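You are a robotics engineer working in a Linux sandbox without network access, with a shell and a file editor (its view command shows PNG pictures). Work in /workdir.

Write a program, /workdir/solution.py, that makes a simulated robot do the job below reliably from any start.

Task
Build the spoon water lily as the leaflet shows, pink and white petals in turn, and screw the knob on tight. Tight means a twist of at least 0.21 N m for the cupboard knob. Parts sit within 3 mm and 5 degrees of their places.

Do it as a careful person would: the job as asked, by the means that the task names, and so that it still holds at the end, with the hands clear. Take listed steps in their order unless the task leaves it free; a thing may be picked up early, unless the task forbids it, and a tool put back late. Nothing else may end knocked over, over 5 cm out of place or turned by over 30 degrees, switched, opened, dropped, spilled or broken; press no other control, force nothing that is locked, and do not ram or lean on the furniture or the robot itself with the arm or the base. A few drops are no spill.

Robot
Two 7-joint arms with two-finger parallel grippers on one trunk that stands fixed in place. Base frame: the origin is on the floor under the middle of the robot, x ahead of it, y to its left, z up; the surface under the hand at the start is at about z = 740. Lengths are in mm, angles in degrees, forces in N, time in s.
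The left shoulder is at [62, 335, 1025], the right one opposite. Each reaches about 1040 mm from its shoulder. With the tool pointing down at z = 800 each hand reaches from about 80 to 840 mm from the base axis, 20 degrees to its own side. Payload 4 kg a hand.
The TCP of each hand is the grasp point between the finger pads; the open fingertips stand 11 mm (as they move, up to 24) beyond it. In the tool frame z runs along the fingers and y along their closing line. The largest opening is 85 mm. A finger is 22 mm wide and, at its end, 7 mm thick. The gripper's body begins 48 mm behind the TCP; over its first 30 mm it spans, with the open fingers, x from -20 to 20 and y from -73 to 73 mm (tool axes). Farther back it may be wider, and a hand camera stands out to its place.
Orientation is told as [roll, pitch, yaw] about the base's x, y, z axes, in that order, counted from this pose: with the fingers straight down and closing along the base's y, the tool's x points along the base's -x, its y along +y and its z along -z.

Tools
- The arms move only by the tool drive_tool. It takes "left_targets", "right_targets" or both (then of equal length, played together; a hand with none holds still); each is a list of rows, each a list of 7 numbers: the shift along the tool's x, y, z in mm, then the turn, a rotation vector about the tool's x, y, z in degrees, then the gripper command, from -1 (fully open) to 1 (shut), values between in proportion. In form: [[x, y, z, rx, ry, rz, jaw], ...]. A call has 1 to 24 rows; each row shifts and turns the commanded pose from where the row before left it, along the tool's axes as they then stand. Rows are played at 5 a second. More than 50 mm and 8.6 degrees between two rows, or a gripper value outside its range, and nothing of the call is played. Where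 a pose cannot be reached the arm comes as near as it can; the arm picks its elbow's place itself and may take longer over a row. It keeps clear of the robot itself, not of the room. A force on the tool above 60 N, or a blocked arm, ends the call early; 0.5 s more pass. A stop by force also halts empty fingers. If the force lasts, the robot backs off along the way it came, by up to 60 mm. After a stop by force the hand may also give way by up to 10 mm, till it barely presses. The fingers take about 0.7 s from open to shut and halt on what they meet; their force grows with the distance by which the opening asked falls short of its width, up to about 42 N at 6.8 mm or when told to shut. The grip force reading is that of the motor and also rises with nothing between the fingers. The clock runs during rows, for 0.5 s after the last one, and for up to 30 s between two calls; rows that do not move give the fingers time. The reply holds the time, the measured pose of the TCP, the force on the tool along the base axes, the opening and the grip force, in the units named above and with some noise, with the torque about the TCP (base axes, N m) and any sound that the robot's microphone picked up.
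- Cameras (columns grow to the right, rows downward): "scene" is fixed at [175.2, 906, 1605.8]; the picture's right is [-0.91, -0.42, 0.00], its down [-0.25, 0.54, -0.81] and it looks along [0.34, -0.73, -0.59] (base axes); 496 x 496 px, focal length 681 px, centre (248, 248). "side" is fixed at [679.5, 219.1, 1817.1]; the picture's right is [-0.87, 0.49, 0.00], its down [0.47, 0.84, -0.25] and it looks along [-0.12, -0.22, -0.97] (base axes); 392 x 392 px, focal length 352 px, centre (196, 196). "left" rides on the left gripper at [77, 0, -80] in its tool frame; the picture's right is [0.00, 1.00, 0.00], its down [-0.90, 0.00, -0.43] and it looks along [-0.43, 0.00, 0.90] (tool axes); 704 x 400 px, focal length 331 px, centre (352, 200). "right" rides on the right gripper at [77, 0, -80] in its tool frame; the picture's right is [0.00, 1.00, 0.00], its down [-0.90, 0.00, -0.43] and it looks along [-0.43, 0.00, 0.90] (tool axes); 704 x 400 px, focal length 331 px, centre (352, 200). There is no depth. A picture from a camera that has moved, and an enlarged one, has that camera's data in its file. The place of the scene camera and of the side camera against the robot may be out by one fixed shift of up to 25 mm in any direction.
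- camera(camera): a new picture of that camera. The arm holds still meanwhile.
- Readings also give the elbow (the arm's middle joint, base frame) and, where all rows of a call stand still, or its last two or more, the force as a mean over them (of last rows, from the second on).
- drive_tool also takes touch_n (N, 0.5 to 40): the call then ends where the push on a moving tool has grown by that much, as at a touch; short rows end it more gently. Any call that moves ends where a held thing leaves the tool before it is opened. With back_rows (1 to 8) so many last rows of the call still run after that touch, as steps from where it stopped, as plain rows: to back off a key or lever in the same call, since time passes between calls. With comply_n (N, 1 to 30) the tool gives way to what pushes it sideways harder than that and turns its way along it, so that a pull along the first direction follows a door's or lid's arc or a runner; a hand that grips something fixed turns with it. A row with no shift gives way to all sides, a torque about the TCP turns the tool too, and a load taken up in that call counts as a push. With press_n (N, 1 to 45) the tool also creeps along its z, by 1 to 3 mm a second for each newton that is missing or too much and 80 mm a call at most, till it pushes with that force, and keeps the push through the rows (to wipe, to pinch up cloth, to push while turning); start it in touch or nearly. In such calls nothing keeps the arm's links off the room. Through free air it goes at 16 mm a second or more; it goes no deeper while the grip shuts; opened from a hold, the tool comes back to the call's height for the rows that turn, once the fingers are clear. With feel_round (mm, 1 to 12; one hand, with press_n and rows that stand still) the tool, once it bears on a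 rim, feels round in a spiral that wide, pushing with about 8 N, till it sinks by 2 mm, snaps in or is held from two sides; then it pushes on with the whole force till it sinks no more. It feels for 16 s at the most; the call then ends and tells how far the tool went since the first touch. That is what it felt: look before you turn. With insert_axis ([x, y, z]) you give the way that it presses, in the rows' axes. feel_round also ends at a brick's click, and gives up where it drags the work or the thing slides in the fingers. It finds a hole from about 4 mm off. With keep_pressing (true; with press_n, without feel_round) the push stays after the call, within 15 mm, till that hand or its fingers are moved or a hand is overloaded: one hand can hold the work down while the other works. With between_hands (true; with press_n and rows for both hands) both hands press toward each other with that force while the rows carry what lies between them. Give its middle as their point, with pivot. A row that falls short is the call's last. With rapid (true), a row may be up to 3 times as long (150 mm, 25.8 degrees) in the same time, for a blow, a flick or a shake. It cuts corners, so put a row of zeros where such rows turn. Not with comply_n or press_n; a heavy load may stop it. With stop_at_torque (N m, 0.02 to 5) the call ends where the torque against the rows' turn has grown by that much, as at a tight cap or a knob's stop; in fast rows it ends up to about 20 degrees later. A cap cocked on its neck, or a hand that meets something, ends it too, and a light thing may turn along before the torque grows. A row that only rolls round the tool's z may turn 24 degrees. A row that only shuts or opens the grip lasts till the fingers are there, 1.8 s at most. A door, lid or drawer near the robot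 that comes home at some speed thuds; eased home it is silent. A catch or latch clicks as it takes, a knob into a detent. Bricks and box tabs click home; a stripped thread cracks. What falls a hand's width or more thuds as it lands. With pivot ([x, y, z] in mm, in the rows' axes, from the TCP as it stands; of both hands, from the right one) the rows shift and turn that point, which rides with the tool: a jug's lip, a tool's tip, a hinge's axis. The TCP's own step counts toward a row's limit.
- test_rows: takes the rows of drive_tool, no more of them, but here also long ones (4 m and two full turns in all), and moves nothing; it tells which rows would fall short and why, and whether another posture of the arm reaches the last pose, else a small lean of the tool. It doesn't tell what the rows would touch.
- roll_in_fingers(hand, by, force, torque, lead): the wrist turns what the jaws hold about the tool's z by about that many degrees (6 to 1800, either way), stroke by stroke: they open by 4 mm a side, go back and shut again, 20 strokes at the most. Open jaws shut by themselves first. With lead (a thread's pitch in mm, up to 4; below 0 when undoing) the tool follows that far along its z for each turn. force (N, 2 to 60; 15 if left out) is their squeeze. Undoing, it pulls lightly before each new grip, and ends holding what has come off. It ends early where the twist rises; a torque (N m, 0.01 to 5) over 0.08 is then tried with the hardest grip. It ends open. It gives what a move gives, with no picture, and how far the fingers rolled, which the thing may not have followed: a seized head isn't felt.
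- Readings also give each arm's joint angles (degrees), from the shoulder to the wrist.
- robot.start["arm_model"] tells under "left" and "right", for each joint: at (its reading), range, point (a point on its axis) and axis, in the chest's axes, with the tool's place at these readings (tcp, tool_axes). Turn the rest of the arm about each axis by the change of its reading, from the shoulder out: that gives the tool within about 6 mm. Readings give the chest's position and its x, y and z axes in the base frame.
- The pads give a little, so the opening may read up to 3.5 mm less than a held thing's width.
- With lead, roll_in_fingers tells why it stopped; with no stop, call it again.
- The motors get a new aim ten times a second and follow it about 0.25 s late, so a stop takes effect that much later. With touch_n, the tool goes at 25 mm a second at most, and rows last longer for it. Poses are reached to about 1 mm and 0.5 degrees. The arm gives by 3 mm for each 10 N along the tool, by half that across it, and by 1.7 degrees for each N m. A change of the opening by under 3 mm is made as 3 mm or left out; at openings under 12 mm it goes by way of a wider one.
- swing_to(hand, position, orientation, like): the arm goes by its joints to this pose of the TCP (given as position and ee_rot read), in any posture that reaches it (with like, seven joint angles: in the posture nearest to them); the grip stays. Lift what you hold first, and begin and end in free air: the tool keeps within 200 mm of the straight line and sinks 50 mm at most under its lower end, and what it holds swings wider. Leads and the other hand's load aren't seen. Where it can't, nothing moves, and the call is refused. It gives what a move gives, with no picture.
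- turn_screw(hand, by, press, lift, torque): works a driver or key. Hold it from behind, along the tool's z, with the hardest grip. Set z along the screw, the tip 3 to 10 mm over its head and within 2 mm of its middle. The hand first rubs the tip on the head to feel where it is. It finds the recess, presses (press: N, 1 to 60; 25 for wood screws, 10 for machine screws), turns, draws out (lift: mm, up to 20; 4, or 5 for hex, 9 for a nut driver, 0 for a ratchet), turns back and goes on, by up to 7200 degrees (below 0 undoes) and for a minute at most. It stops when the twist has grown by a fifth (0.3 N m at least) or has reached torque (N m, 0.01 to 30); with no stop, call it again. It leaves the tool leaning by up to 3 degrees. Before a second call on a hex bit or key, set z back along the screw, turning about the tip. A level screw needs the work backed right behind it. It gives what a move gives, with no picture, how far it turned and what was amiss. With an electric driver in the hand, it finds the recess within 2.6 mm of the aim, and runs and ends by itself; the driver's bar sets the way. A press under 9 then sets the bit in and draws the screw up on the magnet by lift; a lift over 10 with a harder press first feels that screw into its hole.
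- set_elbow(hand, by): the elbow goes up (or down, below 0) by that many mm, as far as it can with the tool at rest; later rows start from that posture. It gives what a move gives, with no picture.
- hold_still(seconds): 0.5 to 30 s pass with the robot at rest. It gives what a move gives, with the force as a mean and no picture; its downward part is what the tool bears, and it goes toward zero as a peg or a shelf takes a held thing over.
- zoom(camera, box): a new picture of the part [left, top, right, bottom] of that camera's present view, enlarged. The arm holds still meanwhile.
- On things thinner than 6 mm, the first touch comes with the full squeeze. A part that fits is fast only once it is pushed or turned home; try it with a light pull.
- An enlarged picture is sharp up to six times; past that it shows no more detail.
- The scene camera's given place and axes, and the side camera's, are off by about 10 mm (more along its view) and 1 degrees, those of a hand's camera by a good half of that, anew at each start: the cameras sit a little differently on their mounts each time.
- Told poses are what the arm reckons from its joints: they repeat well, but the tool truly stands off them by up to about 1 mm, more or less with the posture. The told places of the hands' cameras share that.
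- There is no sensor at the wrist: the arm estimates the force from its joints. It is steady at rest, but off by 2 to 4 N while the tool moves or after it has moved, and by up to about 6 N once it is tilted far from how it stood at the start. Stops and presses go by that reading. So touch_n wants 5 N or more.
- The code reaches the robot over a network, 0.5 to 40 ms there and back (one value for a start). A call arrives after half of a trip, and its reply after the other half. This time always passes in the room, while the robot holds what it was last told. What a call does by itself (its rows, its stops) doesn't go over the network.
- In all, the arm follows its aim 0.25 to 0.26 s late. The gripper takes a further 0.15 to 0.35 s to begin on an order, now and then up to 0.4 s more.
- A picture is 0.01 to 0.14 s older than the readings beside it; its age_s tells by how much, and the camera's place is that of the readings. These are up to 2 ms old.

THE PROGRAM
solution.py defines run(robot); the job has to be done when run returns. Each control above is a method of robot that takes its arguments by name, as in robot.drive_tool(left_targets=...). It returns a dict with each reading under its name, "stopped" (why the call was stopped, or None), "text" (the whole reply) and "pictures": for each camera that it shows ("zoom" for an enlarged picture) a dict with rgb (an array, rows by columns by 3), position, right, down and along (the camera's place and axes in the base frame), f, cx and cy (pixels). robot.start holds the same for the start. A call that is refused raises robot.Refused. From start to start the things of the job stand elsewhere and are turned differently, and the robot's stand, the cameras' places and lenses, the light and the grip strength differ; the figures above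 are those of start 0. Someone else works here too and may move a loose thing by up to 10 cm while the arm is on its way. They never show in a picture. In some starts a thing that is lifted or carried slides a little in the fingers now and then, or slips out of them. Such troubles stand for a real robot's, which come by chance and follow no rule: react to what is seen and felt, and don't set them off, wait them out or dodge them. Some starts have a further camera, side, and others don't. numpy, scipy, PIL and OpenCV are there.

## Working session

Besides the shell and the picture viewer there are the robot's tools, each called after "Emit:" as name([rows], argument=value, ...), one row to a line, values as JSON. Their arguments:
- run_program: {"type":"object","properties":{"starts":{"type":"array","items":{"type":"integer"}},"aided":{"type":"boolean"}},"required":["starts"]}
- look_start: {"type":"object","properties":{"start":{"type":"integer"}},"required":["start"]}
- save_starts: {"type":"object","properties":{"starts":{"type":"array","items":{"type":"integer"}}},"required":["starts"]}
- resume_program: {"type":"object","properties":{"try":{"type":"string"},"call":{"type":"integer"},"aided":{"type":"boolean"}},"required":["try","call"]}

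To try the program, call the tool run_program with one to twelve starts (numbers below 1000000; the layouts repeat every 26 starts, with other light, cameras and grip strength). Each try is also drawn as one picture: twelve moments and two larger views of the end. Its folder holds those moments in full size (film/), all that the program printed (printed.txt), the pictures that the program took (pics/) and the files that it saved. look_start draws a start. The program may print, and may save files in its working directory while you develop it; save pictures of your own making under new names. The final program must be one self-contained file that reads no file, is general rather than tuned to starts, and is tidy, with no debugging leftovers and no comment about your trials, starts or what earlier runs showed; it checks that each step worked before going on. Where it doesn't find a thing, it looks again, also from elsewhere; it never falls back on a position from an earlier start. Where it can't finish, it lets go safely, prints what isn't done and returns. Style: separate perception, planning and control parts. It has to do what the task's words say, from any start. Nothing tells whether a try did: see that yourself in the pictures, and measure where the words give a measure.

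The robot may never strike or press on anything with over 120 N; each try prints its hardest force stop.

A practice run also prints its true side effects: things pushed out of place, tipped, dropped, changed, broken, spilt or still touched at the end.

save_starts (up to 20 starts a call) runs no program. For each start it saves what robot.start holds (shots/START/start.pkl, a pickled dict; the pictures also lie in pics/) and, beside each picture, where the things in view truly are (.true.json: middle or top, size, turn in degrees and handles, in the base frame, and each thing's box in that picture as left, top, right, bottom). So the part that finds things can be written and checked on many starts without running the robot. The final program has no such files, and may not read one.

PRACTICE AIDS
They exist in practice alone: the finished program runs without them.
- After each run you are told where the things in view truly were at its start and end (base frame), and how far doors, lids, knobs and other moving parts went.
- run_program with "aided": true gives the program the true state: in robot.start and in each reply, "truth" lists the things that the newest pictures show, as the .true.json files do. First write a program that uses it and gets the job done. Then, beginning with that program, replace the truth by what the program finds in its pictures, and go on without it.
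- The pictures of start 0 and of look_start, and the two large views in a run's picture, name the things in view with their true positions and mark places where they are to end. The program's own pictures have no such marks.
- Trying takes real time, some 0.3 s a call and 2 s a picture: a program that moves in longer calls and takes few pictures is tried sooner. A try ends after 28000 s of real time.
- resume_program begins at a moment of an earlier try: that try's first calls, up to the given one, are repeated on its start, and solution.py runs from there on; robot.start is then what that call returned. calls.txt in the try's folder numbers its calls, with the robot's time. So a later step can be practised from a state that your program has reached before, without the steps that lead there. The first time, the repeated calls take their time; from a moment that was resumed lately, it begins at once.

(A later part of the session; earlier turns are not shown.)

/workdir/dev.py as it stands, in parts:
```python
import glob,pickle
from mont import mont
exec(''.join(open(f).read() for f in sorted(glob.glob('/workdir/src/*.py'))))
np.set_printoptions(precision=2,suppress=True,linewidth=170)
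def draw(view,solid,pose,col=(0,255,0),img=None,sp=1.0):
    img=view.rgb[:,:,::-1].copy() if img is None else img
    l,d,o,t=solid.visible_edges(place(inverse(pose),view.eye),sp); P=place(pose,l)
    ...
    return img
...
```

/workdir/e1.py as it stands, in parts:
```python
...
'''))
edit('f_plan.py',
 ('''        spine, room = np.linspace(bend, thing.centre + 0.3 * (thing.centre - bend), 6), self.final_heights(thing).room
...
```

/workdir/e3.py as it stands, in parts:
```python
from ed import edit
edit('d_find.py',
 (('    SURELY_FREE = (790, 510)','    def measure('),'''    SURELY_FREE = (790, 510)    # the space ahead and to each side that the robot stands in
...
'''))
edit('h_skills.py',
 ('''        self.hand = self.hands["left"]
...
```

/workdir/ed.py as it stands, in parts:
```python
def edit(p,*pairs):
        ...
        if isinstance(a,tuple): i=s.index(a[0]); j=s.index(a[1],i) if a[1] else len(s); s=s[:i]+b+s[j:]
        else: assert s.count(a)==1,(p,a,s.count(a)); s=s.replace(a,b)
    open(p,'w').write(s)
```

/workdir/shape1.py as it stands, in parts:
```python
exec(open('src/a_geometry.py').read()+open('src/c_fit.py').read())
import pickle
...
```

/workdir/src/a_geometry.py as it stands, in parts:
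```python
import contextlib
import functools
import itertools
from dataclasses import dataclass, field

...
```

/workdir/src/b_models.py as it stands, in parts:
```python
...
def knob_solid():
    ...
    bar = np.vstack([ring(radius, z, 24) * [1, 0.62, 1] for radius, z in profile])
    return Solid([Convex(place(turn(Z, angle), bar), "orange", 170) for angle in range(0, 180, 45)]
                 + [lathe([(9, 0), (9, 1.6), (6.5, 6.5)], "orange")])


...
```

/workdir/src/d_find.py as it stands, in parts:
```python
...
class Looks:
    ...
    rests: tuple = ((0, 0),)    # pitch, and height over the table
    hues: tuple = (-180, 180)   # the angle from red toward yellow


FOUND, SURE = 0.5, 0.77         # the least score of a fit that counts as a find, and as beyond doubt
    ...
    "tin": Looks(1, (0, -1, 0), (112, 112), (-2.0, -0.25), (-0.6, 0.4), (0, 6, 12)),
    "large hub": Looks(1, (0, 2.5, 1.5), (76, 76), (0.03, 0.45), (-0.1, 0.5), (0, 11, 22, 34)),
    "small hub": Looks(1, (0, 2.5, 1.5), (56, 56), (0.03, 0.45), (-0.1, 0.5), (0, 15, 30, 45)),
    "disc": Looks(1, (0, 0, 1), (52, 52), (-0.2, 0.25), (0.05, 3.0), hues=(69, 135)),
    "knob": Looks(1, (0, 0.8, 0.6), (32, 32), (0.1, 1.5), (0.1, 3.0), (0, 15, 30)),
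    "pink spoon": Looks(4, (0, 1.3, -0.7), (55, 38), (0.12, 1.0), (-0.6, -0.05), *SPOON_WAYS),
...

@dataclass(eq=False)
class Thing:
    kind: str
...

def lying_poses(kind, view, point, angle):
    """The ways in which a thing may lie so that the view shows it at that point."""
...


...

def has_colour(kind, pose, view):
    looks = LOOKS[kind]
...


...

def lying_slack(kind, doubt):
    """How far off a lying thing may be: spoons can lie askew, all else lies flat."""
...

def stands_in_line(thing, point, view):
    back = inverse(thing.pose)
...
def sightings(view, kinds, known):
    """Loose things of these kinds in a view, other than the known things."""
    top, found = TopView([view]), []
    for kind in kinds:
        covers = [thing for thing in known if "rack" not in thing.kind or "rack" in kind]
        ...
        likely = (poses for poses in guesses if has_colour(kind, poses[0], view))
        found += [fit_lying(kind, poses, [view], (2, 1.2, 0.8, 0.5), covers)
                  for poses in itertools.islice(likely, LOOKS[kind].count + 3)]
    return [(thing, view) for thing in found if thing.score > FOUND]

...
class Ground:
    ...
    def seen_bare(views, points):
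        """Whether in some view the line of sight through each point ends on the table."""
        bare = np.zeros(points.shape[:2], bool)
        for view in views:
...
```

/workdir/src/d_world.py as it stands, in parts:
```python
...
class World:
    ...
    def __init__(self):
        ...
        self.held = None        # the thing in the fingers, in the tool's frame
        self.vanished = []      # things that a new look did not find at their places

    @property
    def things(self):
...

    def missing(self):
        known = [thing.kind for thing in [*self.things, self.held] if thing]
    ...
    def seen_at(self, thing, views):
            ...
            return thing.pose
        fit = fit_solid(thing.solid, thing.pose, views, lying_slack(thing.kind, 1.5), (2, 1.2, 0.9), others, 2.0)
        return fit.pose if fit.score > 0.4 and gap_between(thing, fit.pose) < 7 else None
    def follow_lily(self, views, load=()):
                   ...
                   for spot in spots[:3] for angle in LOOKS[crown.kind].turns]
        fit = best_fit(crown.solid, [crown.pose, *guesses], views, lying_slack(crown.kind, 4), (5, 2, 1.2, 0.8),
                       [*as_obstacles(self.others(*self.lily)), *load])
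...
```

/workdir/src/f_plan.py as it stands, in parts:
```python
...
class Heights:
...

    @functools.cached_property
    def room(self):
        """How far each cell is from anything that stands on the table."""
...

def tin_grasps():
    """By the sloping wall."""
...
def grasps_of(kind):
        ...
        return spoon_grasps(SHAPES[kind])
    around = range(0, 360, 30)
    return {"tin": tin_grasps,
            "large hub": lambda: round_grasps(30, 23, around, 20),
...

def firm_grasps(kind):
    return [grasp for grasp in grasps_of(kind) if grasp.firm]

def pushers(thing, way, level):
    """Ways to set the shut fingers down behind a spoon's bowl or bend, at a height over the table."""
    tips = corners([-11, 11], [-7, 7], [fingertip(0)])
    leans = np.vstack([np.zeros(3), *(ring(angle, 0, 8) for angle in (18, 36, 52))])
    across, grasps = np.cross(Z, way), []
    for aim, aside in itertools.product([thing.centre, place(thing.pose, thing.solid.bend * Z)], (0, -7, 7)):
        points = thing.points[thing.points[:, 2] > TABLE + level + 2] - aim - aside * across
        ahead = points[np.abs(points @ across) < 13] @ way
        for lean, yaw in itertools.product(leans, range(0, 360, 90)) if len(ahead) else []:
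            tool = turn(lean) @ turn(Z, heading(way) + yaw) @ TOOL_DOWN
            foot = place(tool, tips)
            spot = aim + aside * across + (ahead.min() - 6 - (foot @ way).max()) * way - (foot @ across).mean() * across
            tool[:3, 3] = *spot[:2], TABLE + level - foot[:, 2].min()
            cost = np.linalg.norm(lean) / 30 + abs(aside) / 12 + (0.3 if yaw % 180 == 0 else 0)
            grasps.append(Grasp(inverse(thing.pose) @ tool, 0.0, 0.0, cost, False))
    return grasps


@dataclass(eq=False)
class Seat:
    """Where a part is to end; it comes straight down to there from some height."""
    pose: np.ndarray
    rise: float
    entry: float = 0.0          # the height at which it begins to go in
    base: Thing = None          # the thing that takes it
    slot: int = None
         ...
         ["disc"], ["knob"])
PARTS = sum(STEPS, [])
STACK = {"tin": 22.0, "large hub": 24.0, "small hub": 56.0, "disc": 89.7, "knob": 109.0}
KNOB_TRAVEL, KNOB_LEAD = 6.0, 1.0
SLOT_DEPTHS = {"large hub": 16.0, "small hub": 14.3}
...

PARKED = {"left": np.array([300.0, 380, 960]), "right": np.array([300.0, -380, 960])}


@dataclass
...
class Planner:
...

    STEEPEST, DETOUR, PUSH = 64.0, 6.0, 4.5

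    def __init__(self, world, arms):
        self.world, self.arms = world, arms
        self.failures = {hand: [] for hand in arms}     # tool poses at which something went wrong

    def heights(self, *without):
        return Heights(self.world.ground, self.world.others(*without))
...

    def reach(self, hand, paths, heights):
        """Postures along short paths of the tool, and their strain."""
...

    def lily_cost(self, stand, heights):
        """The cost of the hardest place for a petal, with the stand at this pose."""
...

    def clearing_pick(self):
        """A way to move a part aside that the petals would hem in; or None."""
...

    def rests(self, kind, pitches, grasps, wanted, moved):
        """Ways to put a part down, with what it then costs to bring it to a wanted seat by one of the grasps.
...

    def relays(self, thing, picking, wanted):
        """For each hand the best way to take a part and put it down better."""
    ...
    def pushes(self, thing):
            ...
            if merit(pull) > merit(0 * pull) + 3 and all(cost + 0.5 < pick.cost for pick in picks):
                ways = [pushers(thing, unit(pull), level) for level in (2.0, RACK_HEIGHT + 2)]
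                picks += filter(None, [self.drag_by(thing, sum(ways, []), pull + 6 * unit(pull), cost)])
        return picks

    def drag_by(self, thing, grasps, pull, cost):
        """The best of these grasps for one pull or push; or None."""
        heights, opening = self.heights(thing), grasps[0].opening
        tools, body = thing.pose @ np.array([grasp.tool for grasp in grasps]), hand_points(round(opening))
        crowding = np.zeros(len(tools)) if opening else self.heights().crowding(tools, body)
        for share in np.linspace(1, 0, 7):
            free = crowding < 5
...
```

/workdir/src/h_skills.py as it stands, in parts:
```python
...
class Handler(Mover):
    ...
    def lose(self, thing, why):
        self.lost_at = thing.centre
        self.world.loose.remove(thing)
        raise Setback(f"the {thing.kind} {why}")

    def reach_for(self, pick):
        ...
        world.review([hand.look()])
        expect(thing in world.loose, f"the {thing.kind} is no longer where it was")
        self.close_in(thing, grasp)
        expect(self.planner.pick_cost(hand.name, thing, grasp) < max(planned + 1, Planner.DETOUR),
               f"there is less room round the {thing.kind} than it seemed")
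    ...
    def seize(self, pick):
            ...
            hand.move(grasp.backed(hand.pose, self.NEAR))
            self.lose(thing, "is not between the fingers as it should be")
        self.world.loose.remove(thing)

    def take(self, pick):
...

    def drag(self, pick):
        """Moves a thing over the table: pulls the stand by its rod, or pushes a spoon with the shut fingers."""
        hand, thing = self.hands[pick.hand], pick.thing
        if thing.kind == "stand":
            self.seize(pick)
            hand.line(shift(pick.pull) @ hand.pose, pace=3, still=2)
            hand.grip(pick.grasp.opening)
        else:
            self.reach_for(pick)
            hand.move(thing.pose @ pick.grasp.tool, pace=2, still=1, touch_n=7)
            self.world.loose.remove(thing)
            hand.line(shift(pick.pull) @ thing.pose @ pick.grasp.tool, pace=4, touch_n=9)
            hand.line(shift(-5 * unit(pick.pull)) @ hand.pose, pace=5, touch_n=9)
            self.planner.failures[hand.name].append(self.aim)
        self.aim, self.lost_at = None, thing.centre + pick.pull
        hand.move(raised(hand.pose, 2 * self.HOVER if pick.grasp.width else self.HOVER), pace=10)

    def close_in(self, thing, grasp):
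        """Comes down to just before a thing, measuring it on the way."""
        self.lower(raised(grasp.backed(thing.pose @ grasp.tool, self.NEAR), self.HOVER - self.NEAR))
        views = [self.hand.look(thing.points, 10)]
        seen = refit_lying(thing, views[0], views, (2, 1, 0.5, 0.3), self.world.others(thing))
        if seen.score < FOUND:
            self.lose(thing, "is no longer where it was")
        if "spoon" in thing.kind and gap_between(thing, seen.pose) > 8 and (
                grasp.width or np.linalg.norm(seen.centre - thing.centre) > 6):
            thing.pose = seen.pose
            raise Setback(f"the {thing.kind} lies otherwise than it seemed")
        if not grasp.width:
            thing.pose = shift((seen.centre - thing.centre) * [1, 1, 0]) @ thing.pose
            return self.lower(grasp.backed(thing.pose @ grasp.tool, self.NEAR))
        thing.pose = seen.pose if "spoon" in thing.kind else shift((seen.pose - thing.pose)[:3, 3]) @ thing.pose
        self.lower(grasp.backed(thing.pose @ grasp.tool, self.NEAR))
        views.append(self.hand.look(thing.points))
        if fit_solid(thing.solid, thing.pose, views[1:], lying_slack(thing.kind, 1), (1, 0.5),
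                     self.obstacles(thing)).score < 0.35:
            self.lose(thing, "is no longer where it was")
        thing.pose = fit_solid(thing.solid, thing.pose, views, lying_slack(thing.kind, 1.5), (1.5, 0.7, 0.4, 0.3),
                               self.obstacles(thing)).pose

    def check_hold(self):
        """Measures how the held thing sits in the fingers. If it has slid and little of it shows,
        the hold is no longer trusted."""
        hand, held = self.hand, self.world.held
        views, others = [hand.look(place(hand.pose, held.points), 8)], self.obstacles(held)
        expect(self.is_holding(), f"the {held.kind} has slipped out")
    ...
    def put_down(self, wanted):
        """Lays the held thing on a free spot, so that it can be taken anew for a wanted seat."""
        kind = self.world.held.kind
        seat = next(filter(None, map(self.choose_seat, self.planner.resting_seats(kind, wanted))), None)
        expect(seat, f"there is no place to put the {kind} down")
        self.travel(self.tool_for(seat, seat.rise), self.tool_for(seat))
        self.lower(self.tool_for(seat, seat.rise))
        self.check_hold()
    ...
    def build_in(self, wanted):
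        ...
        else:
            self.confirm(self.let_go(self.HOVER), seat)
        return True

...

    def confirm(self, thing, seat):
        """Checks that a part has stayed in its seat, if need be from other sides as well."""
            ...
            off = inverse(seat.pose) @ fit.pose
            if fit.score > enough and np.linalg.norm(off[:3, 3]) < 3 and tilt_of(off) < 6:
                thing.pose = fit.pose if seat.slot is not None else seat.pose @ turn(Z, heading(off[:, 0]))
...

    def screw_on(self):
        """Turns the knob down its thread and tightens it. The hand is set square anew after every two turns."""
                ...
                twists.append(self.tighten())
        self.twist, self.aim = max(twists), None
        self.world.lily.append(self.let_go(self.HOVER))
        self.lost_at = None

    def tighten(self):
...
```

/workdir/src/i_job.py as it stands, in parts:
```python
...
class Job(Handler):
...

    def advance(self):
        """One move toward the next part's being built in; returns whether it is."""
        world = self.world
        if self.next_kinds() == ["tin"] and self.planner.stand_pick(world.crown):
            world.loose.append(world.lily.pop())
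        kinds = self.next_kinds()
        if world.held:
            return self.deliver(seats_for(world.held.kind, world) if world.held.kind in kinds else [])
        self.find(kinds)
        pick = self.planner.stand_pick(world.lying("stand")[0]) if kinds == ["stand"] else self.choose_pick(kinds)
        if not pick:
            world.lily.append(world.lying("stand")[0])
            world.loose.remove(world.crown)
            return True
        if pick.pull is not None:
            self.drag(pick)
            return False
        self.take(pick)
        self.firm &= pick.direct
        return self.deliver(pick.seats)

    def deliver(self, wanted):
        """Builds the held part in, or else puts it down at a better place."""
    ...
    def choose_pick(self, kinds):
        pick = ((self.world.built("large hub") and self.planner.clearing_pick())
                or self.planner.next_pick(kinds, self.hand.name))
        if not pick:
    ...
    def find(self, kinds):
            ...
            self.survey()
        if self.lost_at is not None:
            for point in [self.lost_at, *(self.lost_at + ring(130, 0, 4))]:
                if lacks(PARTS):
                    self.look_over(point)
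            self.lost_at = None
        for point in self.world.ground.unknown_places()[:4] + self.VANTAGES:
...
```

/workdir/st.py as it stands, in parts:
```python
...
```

View /workdir/v/m.jpg

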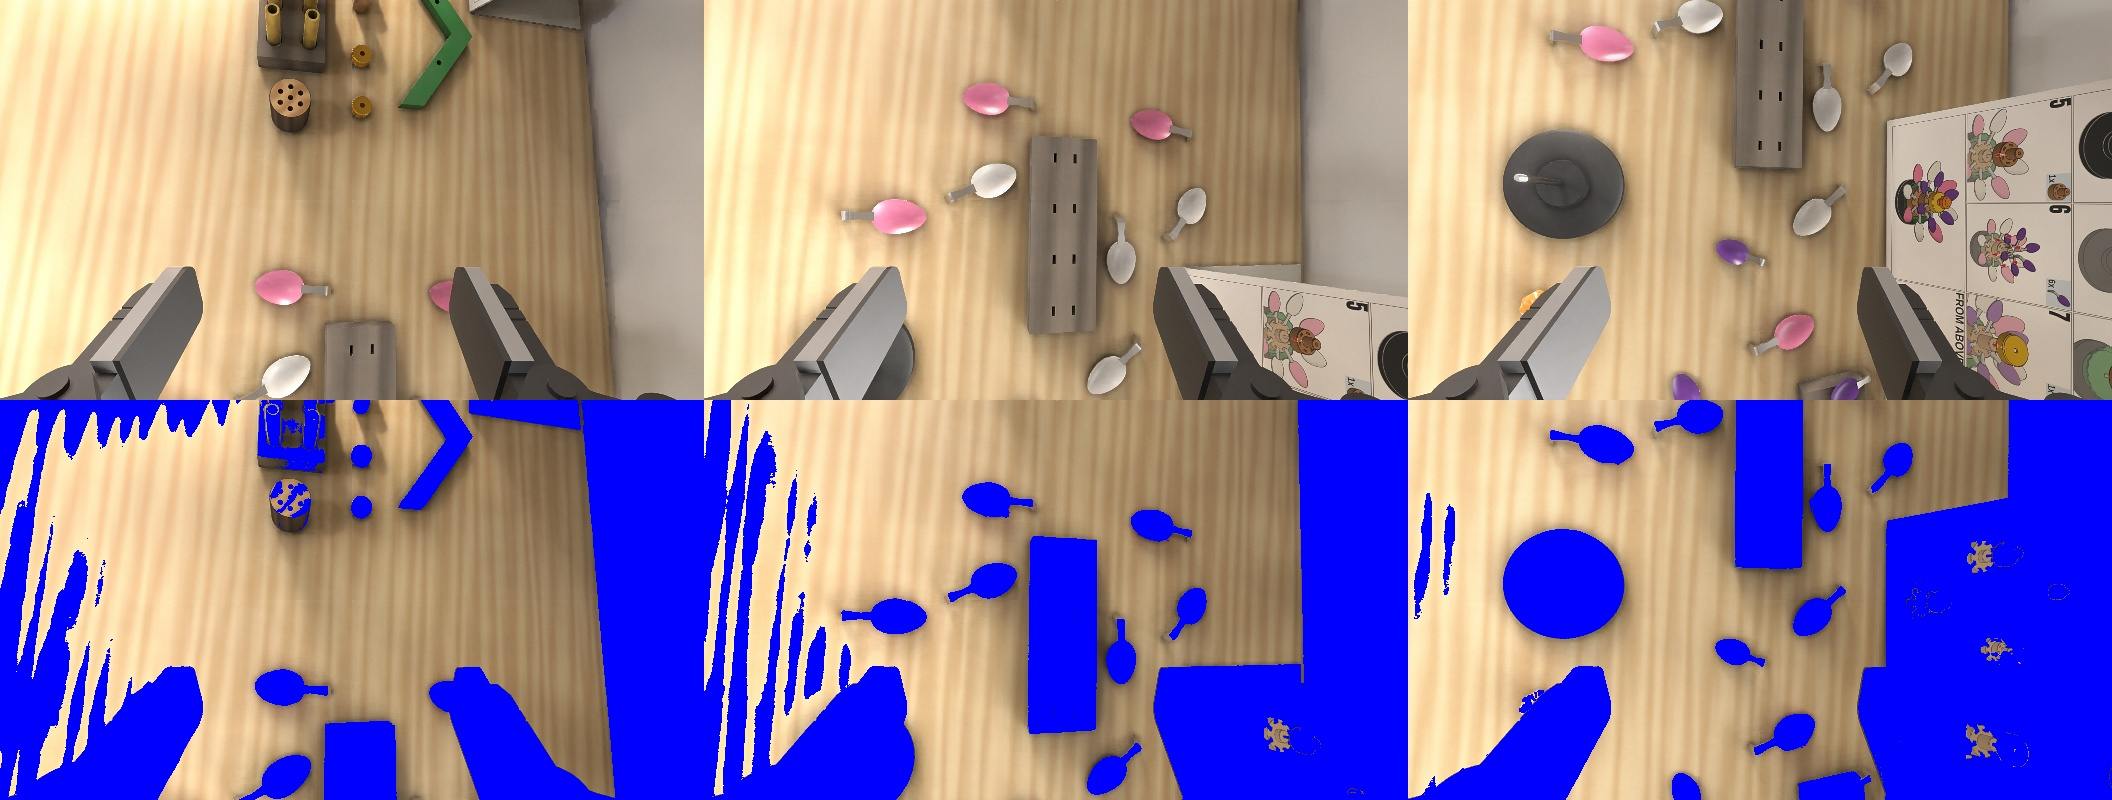

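```bash
cd /workdir && cat > e4.py <<'EOF'
from ed import edit
edit('c_fit.py',
 ('''    @functools.cached_property
    def table_tones(self):''','''    def shows_wood(self, points):
        """Whether rows and columns of points have the table's colour, or what glare leaves of it."""
        light, red, yellow = (self.tones(points) - self.table_tones).transpose(2, 0, 1)
        r, g, b = self.sample(self.project(points)).transpose(2, 0, 1)
        return (((np.abs(red) < 0.1) & (-0.12 < yellow) & (yellow < 0.22) & (light > -1.2))
                | ((r > 260) & (g > 235) & (0.7 * g < b) & (b < 0.96 * g)))

    @functools.cached_property
    def table_tones(self):'''))
edit('d_find.py',
 (('''        bare = np.zeros(points.shape[:2], bool)''',None),'''        return np.any([view.overlooks(points) & view.shows_wood(points) for view in views], axis=0)
'''))
edit('h_skills.py',
 ('''tilt_of(off) < 6:''','''tilt_of(off) < (6 if "spoon" in thing.kind else 12):'''),
 ('''        kind = self.world.held.kind
        seat = next(filter(None, map(self.choose_seat, self.planner.resting_seats(kind, wanted))), None)
''','''        kind = self.world.held.kind
        choices = (seats + [Seat(raised(seat.pose, 7), seat.rise, cost=seat.cost + 4) for seat in seats]
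                   for seats in self.planner.resting_seats(kind, wanted))
        seat = next(filter(None, map(self.choose_seat, choices)), None)
'''))
edit('f_plan.py',
 (('def pushers(','@dataclass(eq=False)\nclass Seat'),'''def pushers(thing, way, level):
    """Ways to set the shut fingers down behind a spoon's bowl or bend, at a height over the table.
    Their leading edge must be too low to ride over what it meets."""
    tips = corners([-11, 11], [-7, 7], [fingertip(0)])
    leans = np.vstack([np.zeros(3), *(ring(angle, 0, 8) for angle in (9, 18, 36, 52))])
    across, grasps = np.cross(Z, way), []
    for aim, aside in itertools.product([thing.centre, place(thing.pose, thing.solid.bend * Z)], (0, -7, 7)):
        points = thing.points[thing.points[:, 2] > TABLE + level + 1] - (aim + aside * across) * [1, 1, 0]
        points = points[np.abs(points @ across) < 13]
        if not len(points):
            continue
        first = (points @ way).min()
        met = points[points @ way < first + 10, 2].max()
        for lean, yaw in itertools.product(leans, range(0, 360, 90)):
            tool = turn(lean) @ turn(Z, heading(way) + yaw) @ TOOL_DOWN
            foot = place(tool, tips)
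            spot = aim + (aside - (foot @ across).mean()) * across + (first - 6 - (foot @ way).max()) * way
            tool[:3, 3] = *spot[:2], TABLE + level - foot[:, 2].min()
            if place(tool, tips)[np.argsort(foot @ way)[2:], 2].max() < met - 2:
                cost = np.linalg.norm(lean) / 30 + abs(aside) / 12 + (0.3 if yaw % 180 == 0 else 0)
                grasps.append(Grasp(inverse(thing.pose) @ tool, 0.0, 0.0, cost, False))
    return grasps


'''),
 ('''                ways = [pushers(thing, unit(pull), level) for level in (2.0, RACK_HEIGHT + 2)]
                picks += filter(None, [self.drag_by(thing, sum(ways, []), pull + 6 * unit(pull), cost)])
''','''                grasps = [grasp for level in (2.0, RACK_HEIGHT + 2) for grasp in pushers(thing, unit(pull), level)]
                picks += filter(None, [grasps and self.drag_by(thing, grasps, pull + 6 * unit(pull), cost)])
'''))
EOF
PYTHONPATH=/workdir python e4.py; ls runs/043_start69/state_* | head -12 | tr '\n' ' '; cat > w7.py <<'EOF'
from st import *
import glob,time
F=sorted(glob.glob('runs/043_start69/state_*.pkl'))
for f in (F[2],F[4],F[9]):
    w,P,S=state(f); t=min(w.lying('pink spoon'),key=lambda t:np.linalg.norm(t.centre[:2]-[697,230]))
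    t0=time.time(); ps=P.pushes(t); print(f,len(w.lily),pd(t.pose),[(round(p.cost,1),p.pull.round()) for p in ps],'%.0fs'%(time.time()-t0))
H=P.heights().top; c=MAP.cells(t.centre); W=H[c[0]-150:c[0]+150,c[1]-150:c[1]+150][::-1,::-1]
cv2.imwrite('v/m.jpg',cv2.resize(cv2.applyColorMap(np.clip(np.sqrt(W/100)*255,0,255).astype(np.uint8),cv2.COLORMAP_TURBO),None,fx=2,fy=2,interpolation=0))
EOF
python w7.py
```

```text
runs/043_start69/state_0134.pkl runs/043_start69/state_0170.pkl runs/043_start69/state_0215.pkl runs/043_start69/state_0268.pkl runs/043_start69/state_0324.pkl runs/043_start69/state_0371.pkl runs/043_start69/state_0415.pkl runs/043_start69/state_0456.pkl runs/043_start69/state_0505.pkl runs/043_start69/state_0546.pkl runs/043_start69/state_0590.pkl runs/043_start69/state_0608.pkl runs/043_start69/state_0215.pkl 3 [695.5 274.2 740.5] yaw-83.3 tilt22.9 [] 0s
runs/043_start69/state_0324.pkl 4 [695.5 274.2 740.5] yaw-83.3 tilt22.9 [] 0s
runs/043_start69/state_0546.pkl 9 [695.5 274.2 740.5] yaw-83.3 tilt22.9 [] 0s
```

View /workdir/v/m.jpg

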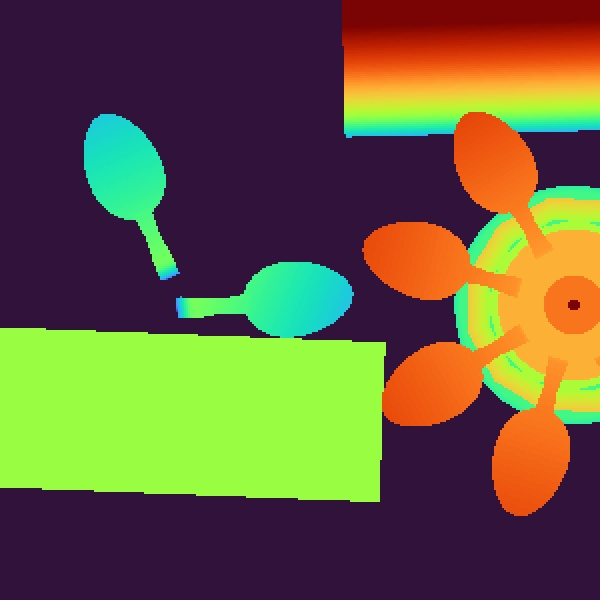

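```bash
cd /workdir && cat > w7.py <<'EOF'
from st import *
import glob,time
w,P,S=state('runs/043_start69/state_0546.pkl'); thing=min(w.lying('pink spoon'),key=lambda t:np.linalg.norm(t.centre[:2]-[697,230])); self=P
for rm in (0,1):
    if rm: w.loose=[t for t in w.loose if t is thing or 'spoon' not in t.kind or t.kind=='teaspoon']
    def merit(pull):
        cells = MAP.cells(spine + pull)
        return (min(room[cells[:, 0], cells[:, 1]].min(), 55) - 0.1 * np.linalg.norm(pull) - 0.05 * pull[0]+ 0.3 * min(self.world.ground.inset(thing.centre + pull) - 130, 0))
    def is_free(pull):
        return low.clears(spine + np.linspace(10 * unit(pull), pull, 20)[:, None], Heights.NONE).all()
    bend = place(thing.pose, thing.solid.bend * Z)
    spine = np.vstack([np.linspace(bend, thing.centre + 0.3 * (thing.centre - bend), 6),place(thing.pose, [2, 0, thing.solid.bend / 2])])
    spine[:, 2] = np.maximum(spine[:, 2] + 2, TABLE + 8)
    room = self.final_heights(thing).room
    spoons = self.world.lying("pink spoon", "white spoon", "teaspoon")
    low = Heights(self.world.ground, self.world.others(*spoons, *self.world.lily[1:]))
    pulls = [max(filter(is_free, np.outer((30, 50, 75, 100, 130), way)), key=merit, default=0 * way) for way in ring(1, 0, 32)]
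    print(merit(0*X))
    for p in pulls[:11]:
        if p.any():
            G=pushers(thing,unit(p),2.); k=G and P.drag_by(thing,G,p+6*unit(p),0)
            print(p.round(),round(merit(p),1),len(G),k and round(k.cost,1))
EOF
python w7.py
```

```text
10.0
[50.  0.  0.] 6.7 600 None
[128.  25.   0.] 12.6 574 None
[120.  50.   0.] 4.8 568 None
[25. 17.  0.] -4.2 556 None
[21. 21.  0.] -2.1 520 None
[17. 25.  0.] -3.8 456 None
[11. 28.  0.] -1.6 376 None
[ 25. 128.   0.] 9.5 310 None
[ 0. 30.  0.] 9.0 318 None
[-6. 29.  0.] 3.3 368 None
[-11.  28.   0.] -1.4 404 3.4
10.0
[50.  0.  0.] 14.3 600 None
[49. 10.  0.] 22.5 574 None
[120.  50.   0.] 36.0 568 None
[62. 42.  0.] 42.1 556 None
[53. 53.  0.] 44.8 520 None
[42. 62.  0.] 43.4 456 None
[ 50. 120.   0.] 39.5 376 None
[ 25. 128.   0.] 19.7 310 None
[ 0. 30.  0.] 9.0 318 None
[-6. 29.  0.] 3.3 368 None
[-11.  28.   0.] -1.4 404 3.1
```

```bash
cd /workdir && cp -r src src_043 && cat > e5.py <<'EOF'
from ed import edit
edit('b_models.py',
 ('''for angle in range(0, 180, 45)]
                 + [lathe([(9, 0)''','''for angle in np.arange(22.5, 180, 45)]
                 + [lathe([(9, 0)'''))
edit('f_plan.py',
 ('''def tin_grasps():''','''def righting_grasps(width, height, turns):
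    """Across a round part from any side, to set it upright again."""
    return [Grasp(turn(Z, angle) @ pinch(height * Z, width, lean, past)[0] @ shift(aside, 0, 0), width,
                  min(width + 12, WIDEST), 1 + abs(wrap(lean)) / 40 + abs(aside) / 16 - past / 10, False)
            for angle, lean, past, aside in itertools.product(turns, range(48, 314, 5), (2, 6), (-8, 0, 8))]


def rod_grasps():
    """As low as the parts on the rod allow."""
    return [Grasp(turn(Z, angle) @ pinch(height * Z, 6, lean, 0.0)[0], 6.0, 18.0, height / 50 + abs(lean) / 40, False)
            for angle, height, lean in itertools.product(range(0, 360, 30), (51, 62, 75, 101, 104), (0, -10, 10))]


def rack_grasps(length):
    return [Grasp(turn(Z, 90) @ tool, 80.0, WIDEST, abs(along) / 100 + abs(lean) / 30, False)
            for along, lean in itertools.product(np.linspace(12 - length / 2, length / 2 - 12, 9), (0, -20, 20))
            for tool in pinch([along, 0, 10], 80, lean, 0.0)]


def tin_grasps():'''),
 (('''    around = range(0, 360, 30)
    return {"tin"''','def firm_grasps'),'''    around, lobes = range(0, 360, 30), range(0, 360, 45)
    return {"tin": tin_grasps,
            "large hub": lambda: round_grasps(30, 23, around, 20) + righting_grasps(76, 10, around),
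            "small hub": lambda: round_grasps(24, 29, around) + righting_grasps(56, 10, around),
            "disc": lambda: round_grasps(52, 4.5, around, 20) + righting_grasps(52, 6, around),
            "knob": lambda: round_grasps(31, 10, lobes, 0) + righting_grasps(31, 15.5, lobes),
            "stand": rod_grasps,
            "long rack": lambda: rack_grasps(230),
            "short rack": lambda: rack_grasps(146)}[kind]()


'''),
 ('''    STEEPEST, DETOUR, PUSH = 64.0, 6.0, 4.5
''','''    STEEPEST = 64.0             # the tool's greatest lean
    RACK_PLAY = 32.0            # how far a rack may be moved in all
    WORKABLE, PUSH, DETOUR, SHOVE = 3.0, 4.5, 6.0, 6.0
'''),
 ('''     # tool poses at which something went wrong
''','''     # tool poses at which something went wrong
        self.lily_costs = {}
'''),
 ('''    def reach(self, hand, paths''','''    def lasting_heights(self):
        """The same, without the lily and its parts."""
        return self.heights(*self.world.lily, *self.world.lying(*PARTS))

    def reach(self, hand, paths'''),
 (('    def lily_cost(','    def clearing_pick('),'''    def lily_cost(self, pull=np.zeros(3)):
        """The cost of the hardest place for a petal, if the lily were moved by so much."""
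        stand = shift(pull) @ self.world.lily[0].pose
        cell = tuple((stand[:2, 3] / 6).round())
        if cell not in self.lily_costs:
            heights, grasps, self.lily_costs[cell] = self.lasting_heights(), firm_grasps("teaspoon"), np.inf
            if heights.clears(place(stand, ring(112, 55)), Heights.FAIR):
                hubs = [raised(stand, STACK["small hub"]) @ turn(Z, angle) for angle in range(0, 360, 15)]
                seats = [slot_seat(Thing("small hub", hub), 0) for hub in hubs]
                costs = self.seat_costs("teaspoon", grasps, seats, heights).min(0)
                self.lily_costs[cell] = (costs.T + [grasp.cost for grasp in grasps]).min(1).max()
        return self.lily_costs[cell]

    def stand_pick(self):
        """The next move to get the lily to where the hands can work all round it; None if it is there,
        or can't be brought there."""
        if self.lily_cost() < self.WORKABLE:
            return None
        pulls = [pull for pull in LILY_PULLS if pull[0] < 1 and self.lily_cost(pull) < self.WORKABLE]
        return self.lily_move(sorted(pulls, key=lambda pull: self.lily_cost(pull) + np.linalg.norm(pull) / 60), 0.0)

    def lily_move(self, pulls, cost, spared=None):
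        """The first of these moves of the lily that can be made, or the clearing of its way; or None."""
        stand, lasting = self.world.lily[0], self.lasting_heights()
        outline = place(stand.pose, np.vstack([ring(60, 2, 90), ring(105, 46, 60)]))
        for pull in pulls:
            swept = (outline + np.linspace(8 * unit(pull), pull, 8)[:, None]).reshape(-1, 3)
            if lasting.clears(swept, Heights.TIGHT) and self.lily_cost(pull) < max(self.WORKABLE, self.lily_cost()):
                blocking = [thing for thing in self.world.lying(*PARTS) if thing is not spared
                            and not Heights(self.world.ground, [thing]).clears(swept, Heights.FAIR)]
                pick = (self.detour(blocking[0], [], False) if blocking
                        else self.drag_by(stand, grasps_of("stand"), pull, cost, self.world.lily))
                if pick:
                    return pick
        return None

'''),
 (('    def rests(','    def relays('),'''    def rests(self, kind, tips, grasps, wanted, moved):
        """Ways to put a part down, with what it then costs to bring it to a wanted seat by one of the grasps.
        Let go with any of the tips, it comes to lie with the first one."""
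        placing = np.zeros((len(self.arms), len(grasps)))
        if wanted:
            placing = self.seat_costs(kind, grasps, wanted, self.heights(moved)).min(2)
        useful = np.unique(np.argsort(placing + [grasp.cost for grasp in grasps], axis=1)[:, :12])
        heights, seats = self.final_heights(moved), []
        for spot, angle in itertools.product(self.free_spots(SHAPES[kind].radius, heights), range(0, 360, 45)):
            poses = [turn(Z, angle) @ tip for tip in tips]
            poses = [shift(*(spot - place(pose, SHAPES[kind].middle))[:2], -height_over_table(kind, pose)) @ pose
                     for pose in poses]
            picking = self.pick_costs(Thing(kind, poses[0]), [grasps[k] for k in useful], heights)
            cost = (picking + placing[:, useful]).min()
            seats += [Seat(pose, 35.0, cost=cost + angle_between(pose[:3, 2], poses[0][:3, 2]) / 20) for pose in poses]
        return seats

    def resting_seats(self, kind, wanted, moved=None):
        """First the ways to lay a part down upright. Then for a spoon upside down and ready to be turned over,
        and for a round part so askew that it falls upright, or a knob onto its side."""
        def pitched(*pitches):
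            return [turn(Y, pitch) for pitch in pitches]

        tips = pitched(25, 5, 50, 72, 88) if "spoon" in kind else pitched(0)
        upright = self.rests(kind, tips, firm_grasps(kind), wanted, moved)
        yield upright
        if "spoon" in kind:
            from_behind = [grasp for grasp in grasps_of(kind) if (turn(Y, 193.5) @ grasp.tool)[2, 2] < -0.55]
            yield self.rests(kind, pitched(193.5, 170, 215), from_behind, upright[3:80:5] + upright[4:80:5], moved)
        else:
            spins = range(0, 360, 45 if kind == "knob" else 30)
            tips += [tip @ turn(Z, spin) for tip in pitched(20, 45, 56, 61, 66, 72) for spin in spins]
            yield self.rests(kind, tips, firm_grasps(kind), wanted, moved)

    def detour(self, thing, wanted, may_shove=True):
        """The best way to move a part that can't be brought to its seat as it lies; or None."""
        grasps = grasps_of(thing.kind)
        picking = self.pick_costs(thing, grasps, self.heights(thing))
        picks = self.relays(thing, picking, wanted)
        hemmed_in = not picks or (picking - [grasp.cost for grasp in grasps]).min() > 2
        if "spoon" in thing.kind and (hemmed_in or picking.min() > 1.5):
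            picks += self.pushes(thing)
        if hemmed_in and may_shove and all(pick.cost > self.SHOVE for pick in picks):
            picks += self.shoves(thing)
        return min(picks, key=lambda pick: pick.cost, default=None)

    def shoves(self, thing):
        """Ways to move a neighbour away from a part that it hems in: the lily, a rack or another part."""
        def gap(group, pull=np.zeros(3)):
            cells = MAP.cells(thing.points[::3] - pull)
            return rooms[group][cells[:, 0], cells[:, 1]].min()

        groups = [tuple(self.world.lily)] + [(other,) for other in self.world.loose if other is not thing]
        rooms = {group: Heights(Ground(), group).room for group in groups
                 if np.linalg.norm(group[0].middle - thing.middle) < 230}
        picks = []
        for group in (group for group in rooms if gap(group) < 45):
            other, freed = group[0], self.pick_costs(thing, grasps_of(thing.kind), self.heights(thing, *group)).min()
            cost = self.SHOVE + min(freed, 6) / 2
            if other.kind == "stand":
                away = [pull for pull in LILY_PULLS if gap(group, pull) > gap(group) + 15]
                away.sort(key=lambda pull: 0.2 * np.linalg.norm(pull) - min(gap(group, pull), 60))
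                pick = self.lily_move(away, cost - 2, thing)
            elif "rack" in other.kind:
                away = [pull for pull in ring(25, 0, 12) if gap(group, pull) > gap(group) + 12]
                pick = self.rack_move(other, sorted(away, key=lambda pull: -gap(group, pull)), cost - 1)
            else:
                pick = self.detour(other, [], False)
            picks += [dataclasses.replace(pick, cost=max(pick.cost, cost))] if pick else []
        return picks

    def rack_move(self, rack, pulls, cost):
        """The first of these small moves of a rack that can be made; or None."""
        others = self.heights(rack, *self.world.lying(*SPOONS), *self.world.lily[1:])
        outline = place(rack.pose, surface_points(rack.solid.pieces[0], 8.0) * [1, 1, 0] + 2 * Z)
        allowed = (pull for pull in pulls if np.linalg.norm(self.world.moved[rack.kind] + pull) < self.RACK_PLAY
                   and others.clears(outline + pull, Heights.TIGHT))
        return next(filter(None, (self.drag_by(rack, grasps_of(rack.kind), pull, cost) for pull in allowed)), None)

'''),
 ('''        spoons = self.world.lying("pink spoon", "white spoon", "teaspoon")
        low, picks = Heights(self.world.ground, self.world.others(*spoons, *self.world.lily[1:])), []
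''','''        low, picks = self.heights(*self.world.lying(*SPOONS), *self.world.lily[1:]), []
'''),
 ('''    def drag_by(self, thing, grasps, pull, cost):
        """The best of these grasps for one pull or push; or None."""
        heights, opening = self.heights(thing), grasps[0].opening
''','''    def drag_by(self, thing, grasps, pull, cost, riders=()):
        """The best of these grasps for one pull or push; or None."""
        heights, opening = self.heights(thing, *riders), grasps[0].opening
'''),
 ('''        crowding = np.zeros(len(tools)) if opening else self.heights().crowding(tools, body)
''','''        crowding = self.heights(thing if opening else None).crowding(tools, body)
'''),
 ('''PARTS = sum(STEPS, [])
''','''PARTS = sum(STEPS, [])
SPOONS = [kind for kind in PARTS if "spoon" in kind]
'''),
 ('''-380, 960])}
''','''-380, 960])}
LILY_PULLS = np.vstack([ring(length, 0, 12) for length in (25, 45, 70, 100, 130)])
'''))
edit('a_geometry.py',('import contextlib\n','import collections\nimport contextlib\n'),('from dataclasses import dataclass, field','from dataclasses import dataclass, field, replace'))
edit('f_plan.py',('dataclasses.replace(','replace('))
edit('d_world.py',
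 ('''        self.vanished = []      # things that a new look did not find at their places
''','''        self.vanished = []      # things that a new look did not find at their places
        self.moved = collections.defaultdict(lambda: np.zeros(3))       # how far the hands have moved each kind
'''),
 ('''    def missing(self):''','''    def forget(self, thing):
        self.loose = [other for other in self.loose if other is not thing]

    def missing(self):'''),
 ('lying_slack(thing.kind, 1.5), (2, 1.2, 0.9), others, 2.0)','lying_slack(thing, 1.5), (2, 1.2, 0.9), others, 2.0)'),
 ('lying_slack(crown.kind, 4)','lying_slack(crown, 4)'))
edit('d_find.py',
 ('''    hues: tuple = (-180, 180)   # the angle from red toward yellow
''','''    hues: tuple = (-180, 180)   # the angle from red toward yellow
    topples: tuple = ()         # the pitches at which it may lie after a fall
'''),
 ('(0, 11, 22, 34)),','(0, 11, 22, 34), topples=(152, 180)),'),
 ('(0, 15, 30, 45)),','(0, 15, 30, 45), topples=(125, 180)),'),
 ('hues=(69, 135)),','hues=(69, 135), topples=(180,)),'),
 ('(0, 15, 30)),','(0, 15, 30), topples=(59, 90, 180)),'),
 (('def lying_poses(','def has_colour('),'''def resting_pose(kind, turned, height, view, point):
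    """The pose of a thing so turned and so high over the table that the view shows it at that point."""
    pose = shift(0, 0, height - height_over_table(kind, turned)) @ turned
    centre = place(pose, centre_of(kind))
    return shift(view.at_height(view.project(point), centre[2]) - centre) @ pose


def lying_poses(kind, view, point, angle):
    """The usual ways in which a thing lies."""
    return [resting_pose(kind, turn(Z, angle + extra) @ turn(Y, pitch), height, view, point)
            for (pitch, height), extra in itertools.product(LOOKS[kind].rests, LOOKS[kind].turns)]


def toppled_poses(kind, view, point):
    """The ways in which a round part may lie after a fall."""
    looks = LOOKS[kind]
    return [resting_pose(kind, turn(Z, angle) @ turn(Y, pitch), 0, view, point)
            for pitch in looks.topples for angle in (looks.turns if pitch == 180 else range(0, 360, 30))]


def tumbled_poses(spoon):
    """Poses of a spoon with its bowl where it seems to be, tipped every way."""
    return [shift(spoon.centre) @ turn(Z, heading(spoon.pose[:, 0]) + angle) @ turn(Y, pitch) @ turn(X, roll)
            @ inverse(spoon.solid.bowl) for angle in (0, 180) for pitch in (-25, 5, 35) for roll in range(0, 360, 45)]


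'''),
 (('def lying_slack(','def stands_in_line('),'''def is_toppled(thing):
    return tilt_of(thing.pose) > (90 if "spoon" in thing.kind else 20)


def lying_slack(thing, doubt):
    """How far off a lying thing may be: spoons and toppled parts can lie askew, all else lies flat."""
    askew = "spoon" in thing.kind or is_toppled(thing)
    return doubt * np.array([1, 1, 1, 1.2, 1.5, 2] if askew else [2, 2, 0.4, 0.15, 0.15, 2])


def fit_lying(kind, guesses, views, blurs, others, former=None):
    """The likeliest way in which a loose thing lies: not in the table, rather upright than not,
    and rather as it was thought to lie."""
    def doubt(pose):
        return (0.005 * max(-3 - height_over_table(kind, pose), 0) + 0.04 * (tilt_of(pose) > 90)
                + (0.02 if former and gap_between(former, pose) > 8 else 0))

    blurs, slack = (SHAPES[kind].radius / 11, *blurs), lying_slack(Thing(kind, guesses[0]), 4)
    fit = best_fit(SHAPES[kind], guesses, views, slack, blurs, as_obstacles(others), doubt=doubt)
    return Thing(kind, settled(kind, fit.pose), fit.score)


def or_toppled(thing, seen_in, views, blurs, others):
    """A round part as it has been fitted, or toppled if that suits the views better."""
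    guesses = toppled_poses(thing.kind, seen_in, thing.centre)
    other = fit_lying(thing.kind, guesses, views, blurs, others) if guesses else thing
    return other if other.score > thing.score + 0.03 else thing


def refit_lying(thing, seen_in, views, blurs, others):
    """The same for a thing that one view has shown at about its place."""
    guesses = lying_poses(thing.kind, seen_in, thing.centre, heading(thing.pose[:, 0]))
    seen = fit_lying(thing.kind, guesses + [thing.pose], views, blurs, others, thing if len(views) == 1 else None)
    if "spoon" in thing.kind and seen.score < SURE:
        other = fit_lying(thing.kind, tumbled_poses(seen), views, blurs, others)
        seen = other if other.score > seen.score + 0.05 else seen
    return or_toppled(seen, seen_in, views, blurs, others)


'''),
 ('''        found += [fit_lying(kind, poses, [view], (2, 1.2, 0.8, 0.5), covers)
                  for poses in itertools.islice(likely, LOOKS[kind].count + 3)]
''','''        for poses in itertools.islice(likely, LOOKS[kind].count + 3):
            thing = fit_lying(kind, poses, [view], blurs, covers)
            found.append(thing if thing.score > SURE else or_toppled(thing, view, [view], blurs, covers))
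'''),
 ('''    top, found = TopView([view]), []
''','''    top, blurs, found = TopView([view]), (2, 1.2, 0.8, 0.5), []
'''))
edit('h_skills.py',
 ('''        self.lost_at = thing.centre
        self.world.loose.remove(thing)
        raise''','''        self.lost_at = thing.centre
        self.world.forget(thing)
        raise'''),
 ('''        expect(thing in world.loose, f"the {thing.kind} is no longer where it was")
        self.close_in(thing, grasp)
''','''        expect(thing in world.things, f"the {thing.kind} is no longer where it was")
        if thing in world.lily:
            self.lower(raised(thing.pose @ grasp.tool, self.HOVER))
            self.measure_base(world.crown, [hand.look(world.crown.points, 10)], 3.0)
        else:
            self.close_in(thing, grasp)
'''),
 ('''            self.lose(thing, "is not between the fingers as it should be")
        self.world.loose.remove(thing)
''','''            self.lose(thing, "is not between the fingers as it should be")
        self.world.forget(thing)
'''),
 (('    def drag(self','    def close_in('),'''    def drag(self, pick):
        """Moves the lily or a rack just over the table."""
        self.seize(pick)
        hand, world, start = self.hand, self.world, self.hand.pose
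        if not hand.line(raised(start, 4), pace=2):
            hand.line(shift(pick.pull) @ raised(start, 4), pace=3, still=1, touch_n=15)
        pull = (hand.pose - start)[:3, 3] * [1, 1, 0]
        hand.line(shift(pull) @ start, pace=2, still=2)
        hand.grip(pick.grasp.opening)
        world.moved[pick.thing.kind] += pull
        if pick.thing in world.lily:
            world.move_lily(pick.thing, shift(pull) @ pick.thing.pose)
        else:
            world.loose.append(Thing(pick.thing.kind, shift(pull) @ pick.thing.pose))
        hand.move(raised(hand.pose, 2 * self.HOVER), pace=10)
        self.aim = self.lost_at = None
        self.look_over(pick.thing.centre, 330.0)

    def push(self, pick):
        """Pushes a spoon over the table with the shut fingers."""
        self.reach_for(pick)
        hand, thing = self.hand, pick.thing
        hand.move(thing.pose @ pick.grasp.tool, pace=2, still=1, touch_n=7)
        self.world.forget(thing)
        hand.line(shift(pick.pull) @ thing.pose @ pick.grasp.tool, pace=4, touch_n=9)
        hand.line(shift(-5 * unit(pick.pull)) @ hand.pose, pace=5, touch_n=9)
        self.planner.failures[hand.name].append(self.aim)
        self.aim, self.lost_at = None, thing.centre + pick.pull
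        hand.move(raised(hand.pose, self.HOVER), pace=10)

'''),
 ('''        if "spoon" in thing.kind and gap_between(thing, seen.pose) > 8 and (
                grasp.width or np.linalg.norm(seen.centre - thing.centre) > 6):
            thing.pose = seen.pose
            raise Setback(f"the {thing.kind} lies otherwise than it seemed")
        if not grasp.width:
            thing.pose = shift((seen.centre - thing.centre) * [1, 1, 0]) @ thing.pose
            return self.lower(grasp.backed(thing.pose @ grasp.tool, self.NEAR))
        thing.pose = seen.pose if "spoon" in thing.kind else shift((seen.pose - thing.pose)[:3, 3]) @ thing.pose
        self.lower(grasp.backed(thing.pose @ grasp.tool, self.NEAR))
        views.append(self.hand.look(thing.points))
        if fit_solid(thing.solid, thing.pose, views[1:], lying_slack(thing.kind, 1), (1, 0.5),
                     self.obstacles(thing)).score < 0.35:
            self.lose(thing, "is no longer where it was")
        thing.pose = fit_solid(thing.solid, thing.pose, views, lying_slack(thing.kind, 1.5), (1.5, 0.7, 0.4, 0.3),
                               self.obstacles(thing)).pose
''','''        if not grasp.width:
            otherwise = np.linalg.norm(seen.centre - thing.centre) > 6
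            pose = shift((seen.centre - thing.centre) * [1, 1, 0]) @ thing.pose
        elif "spoon" in thing.kind:
            otherwise, pose = gap_between(thing, seen.pose) > 8, seen.pose
        else:
            otherwise = angle_between(seen.pose[:3, 2], thing.pose[:3, 2]) > 12
            pose = shift(seen.centre - thing.centre) @ thing.pose
        thing.pose = seen.pose if otherwise else pose
        expect(not otherwise, f"the {thing.kind} lies otherwise than it seemed")
        self.lower(grasp.backed(thing.pose @ grasp.tool, self.NEAR))
        if grasp.width:
            views, others = views + [self.hand.look(thing.points)], self.obstacles(thing)
            if fit_solid(thing.solid, pose, views[1:], lying_slack(thing, 1), (1, 0.5), others).score < 0.35:
                self.lose(thing, "is no longer where it was")
            thing.pose = fit_solid(thing.solid, pose, views, lying_slack(thing, 1.5), (1.5, 0.7, 0.4, 0.3), others).pose
'''),
 (('    def confirm(self','    def screw_on('),'''    def confirm(self, kind, seats, views):
        """Checks that a part sits in one of these seats, if need be from other sides as well."""
        enough = 0.68 if "spoon" in kind else FOUND
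        for side in (None, 90, -90, 180):
            if views:
                fits = [fit_solid(SHAPES[kind], seat.pose, views[-2:], [1.5, 1.5, 1.5, 2, 3, 3], (2, 1, 0.5, 0.3),
                                  self.obstacles()) for seat in seats]
                fit, seat = max(zip(fits, seats), key=lambda pair: pair[0].score)
                off = inverse(seat.pose) @ fit.pose
                level = tilt_of(off) < (6 if "spoon" in kind else 12)
                if fit.score > enough and np.linalg.norm(off[:3, 3]) < 3 and level and kind != "knob":
                    pose = fit.pose if "spoon" in kind else seat.pose @ turn(Z, heading(off[:, 0]))
                    self.world.lily.append(Thing(kind, pose))
                    return True
            if side != 180:
                views = views + list(filter(None, [self.view_over(Thing(kind, seats[0].pose).centre, 220, side)]))
        if views and fit.score > enough:
            self.world.loose.append(Thing(kind, fit.pose))
        return False

'''),
 ('''            self.confirm(self.let_go(self.HOVER), seat)
        return True''','''            thing = self.let_go(self.HOVER)
            expect(self.confirm(thing.kind, [seat], [self.hand.look(thing.points)]),
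                   f"the {thing.kind} does not sit in its place")
        self.aim = self.lost_at = None
        return True'''),
 ('''        self.twist, self.aim = max(twists), None
        self.world.lily.append(self.let_go(self.HOVER))
        self.lost_at = None
''','''        self.twist = max(twists)
        self.world.lily.append(self.let_go(self.HOVER))
'''))
edit('i_job.py',
 (('    def advance(self):','    def deliver('),'''    def advance(self):
        """One move toward the next part's being built in; returns whether it is."""
        world, kinds, built = self.world, self.next_kinds(), len(self.world.lily)
        if world.held:
            return self.deliver(seats_for(world.held.kind, world) if world.held.kind in kinds else [])
        self.find(kinds)
        if kinds == ["stand"]:
            world.lily = world.lying("stand")
            world.forget(world.crown)
        if len(world.lily) > built:
            return True
        pick = self.choose_pick(kinds)
        if pick.pull is not None:
            (self.drag if pick.grasp.width else self.push)(pick)
            return False
        self.take(pick)
        self.firm &= pick.direct
        return self.deliver(pick.seats)

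'''),
 ('''        pick = ((self.world.built("large hub") and self.planner.clearing_pick())
                or''','''        pick = ((self.lacking(SPOONS) and self.planner.stand_pick())
                or (self.world.built("large hub") and self.planner.clearing_pick())
                or'''),
 ('''        if self.lost_at is not None:
            for point''','''        if self.lost_at is not None:
            if self.world.lily and np.linalg.norm((self.lost_at - self.world.crown.centre)[:2]) < 100:
                for kind in lacks(kinds):
                    self.confirm(kind, seats_for(kind, self.world), [])
            for point'''))
EOF
PYTHONPATH=/workdir python e5.py && python build.py && grep -n "lying_slack(" src/*.py | cut -c1-150
```

```text
src/d_find.py:189:def lying_slack(thing, doubt):
src/d_find.py:202:    blurs, slack = (SHAPES[kind].radius / 11, *blurs), lying_slack(Thing(kind, guesses[0]), 4)
src/d_world.py:77:        fit = fit_solid(thing.solid, thing.pose, views, lying_slack(thing, 1.5), (2, 1.2, 0.9), others, 2.0)
src/d_world.py:87:        fit = best_fit(crown.solid, [crown.pose, *guesses], views, lying_slack(crown, 4), (5, 2, 1.2, 0.8),
src/h_skills.py:266:            if fit_solid(thing.solid, pose, views[1:], lying_slack(thing, 1), (1, 0.5), others).score < 0.35:
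src/h_skills.py:268:            thing.pose = fit_solid(thing.solid, pose, views, lying_slack(thing, 1.5), (1.5, 0.7, 0.4, 0.3), others).pose
```

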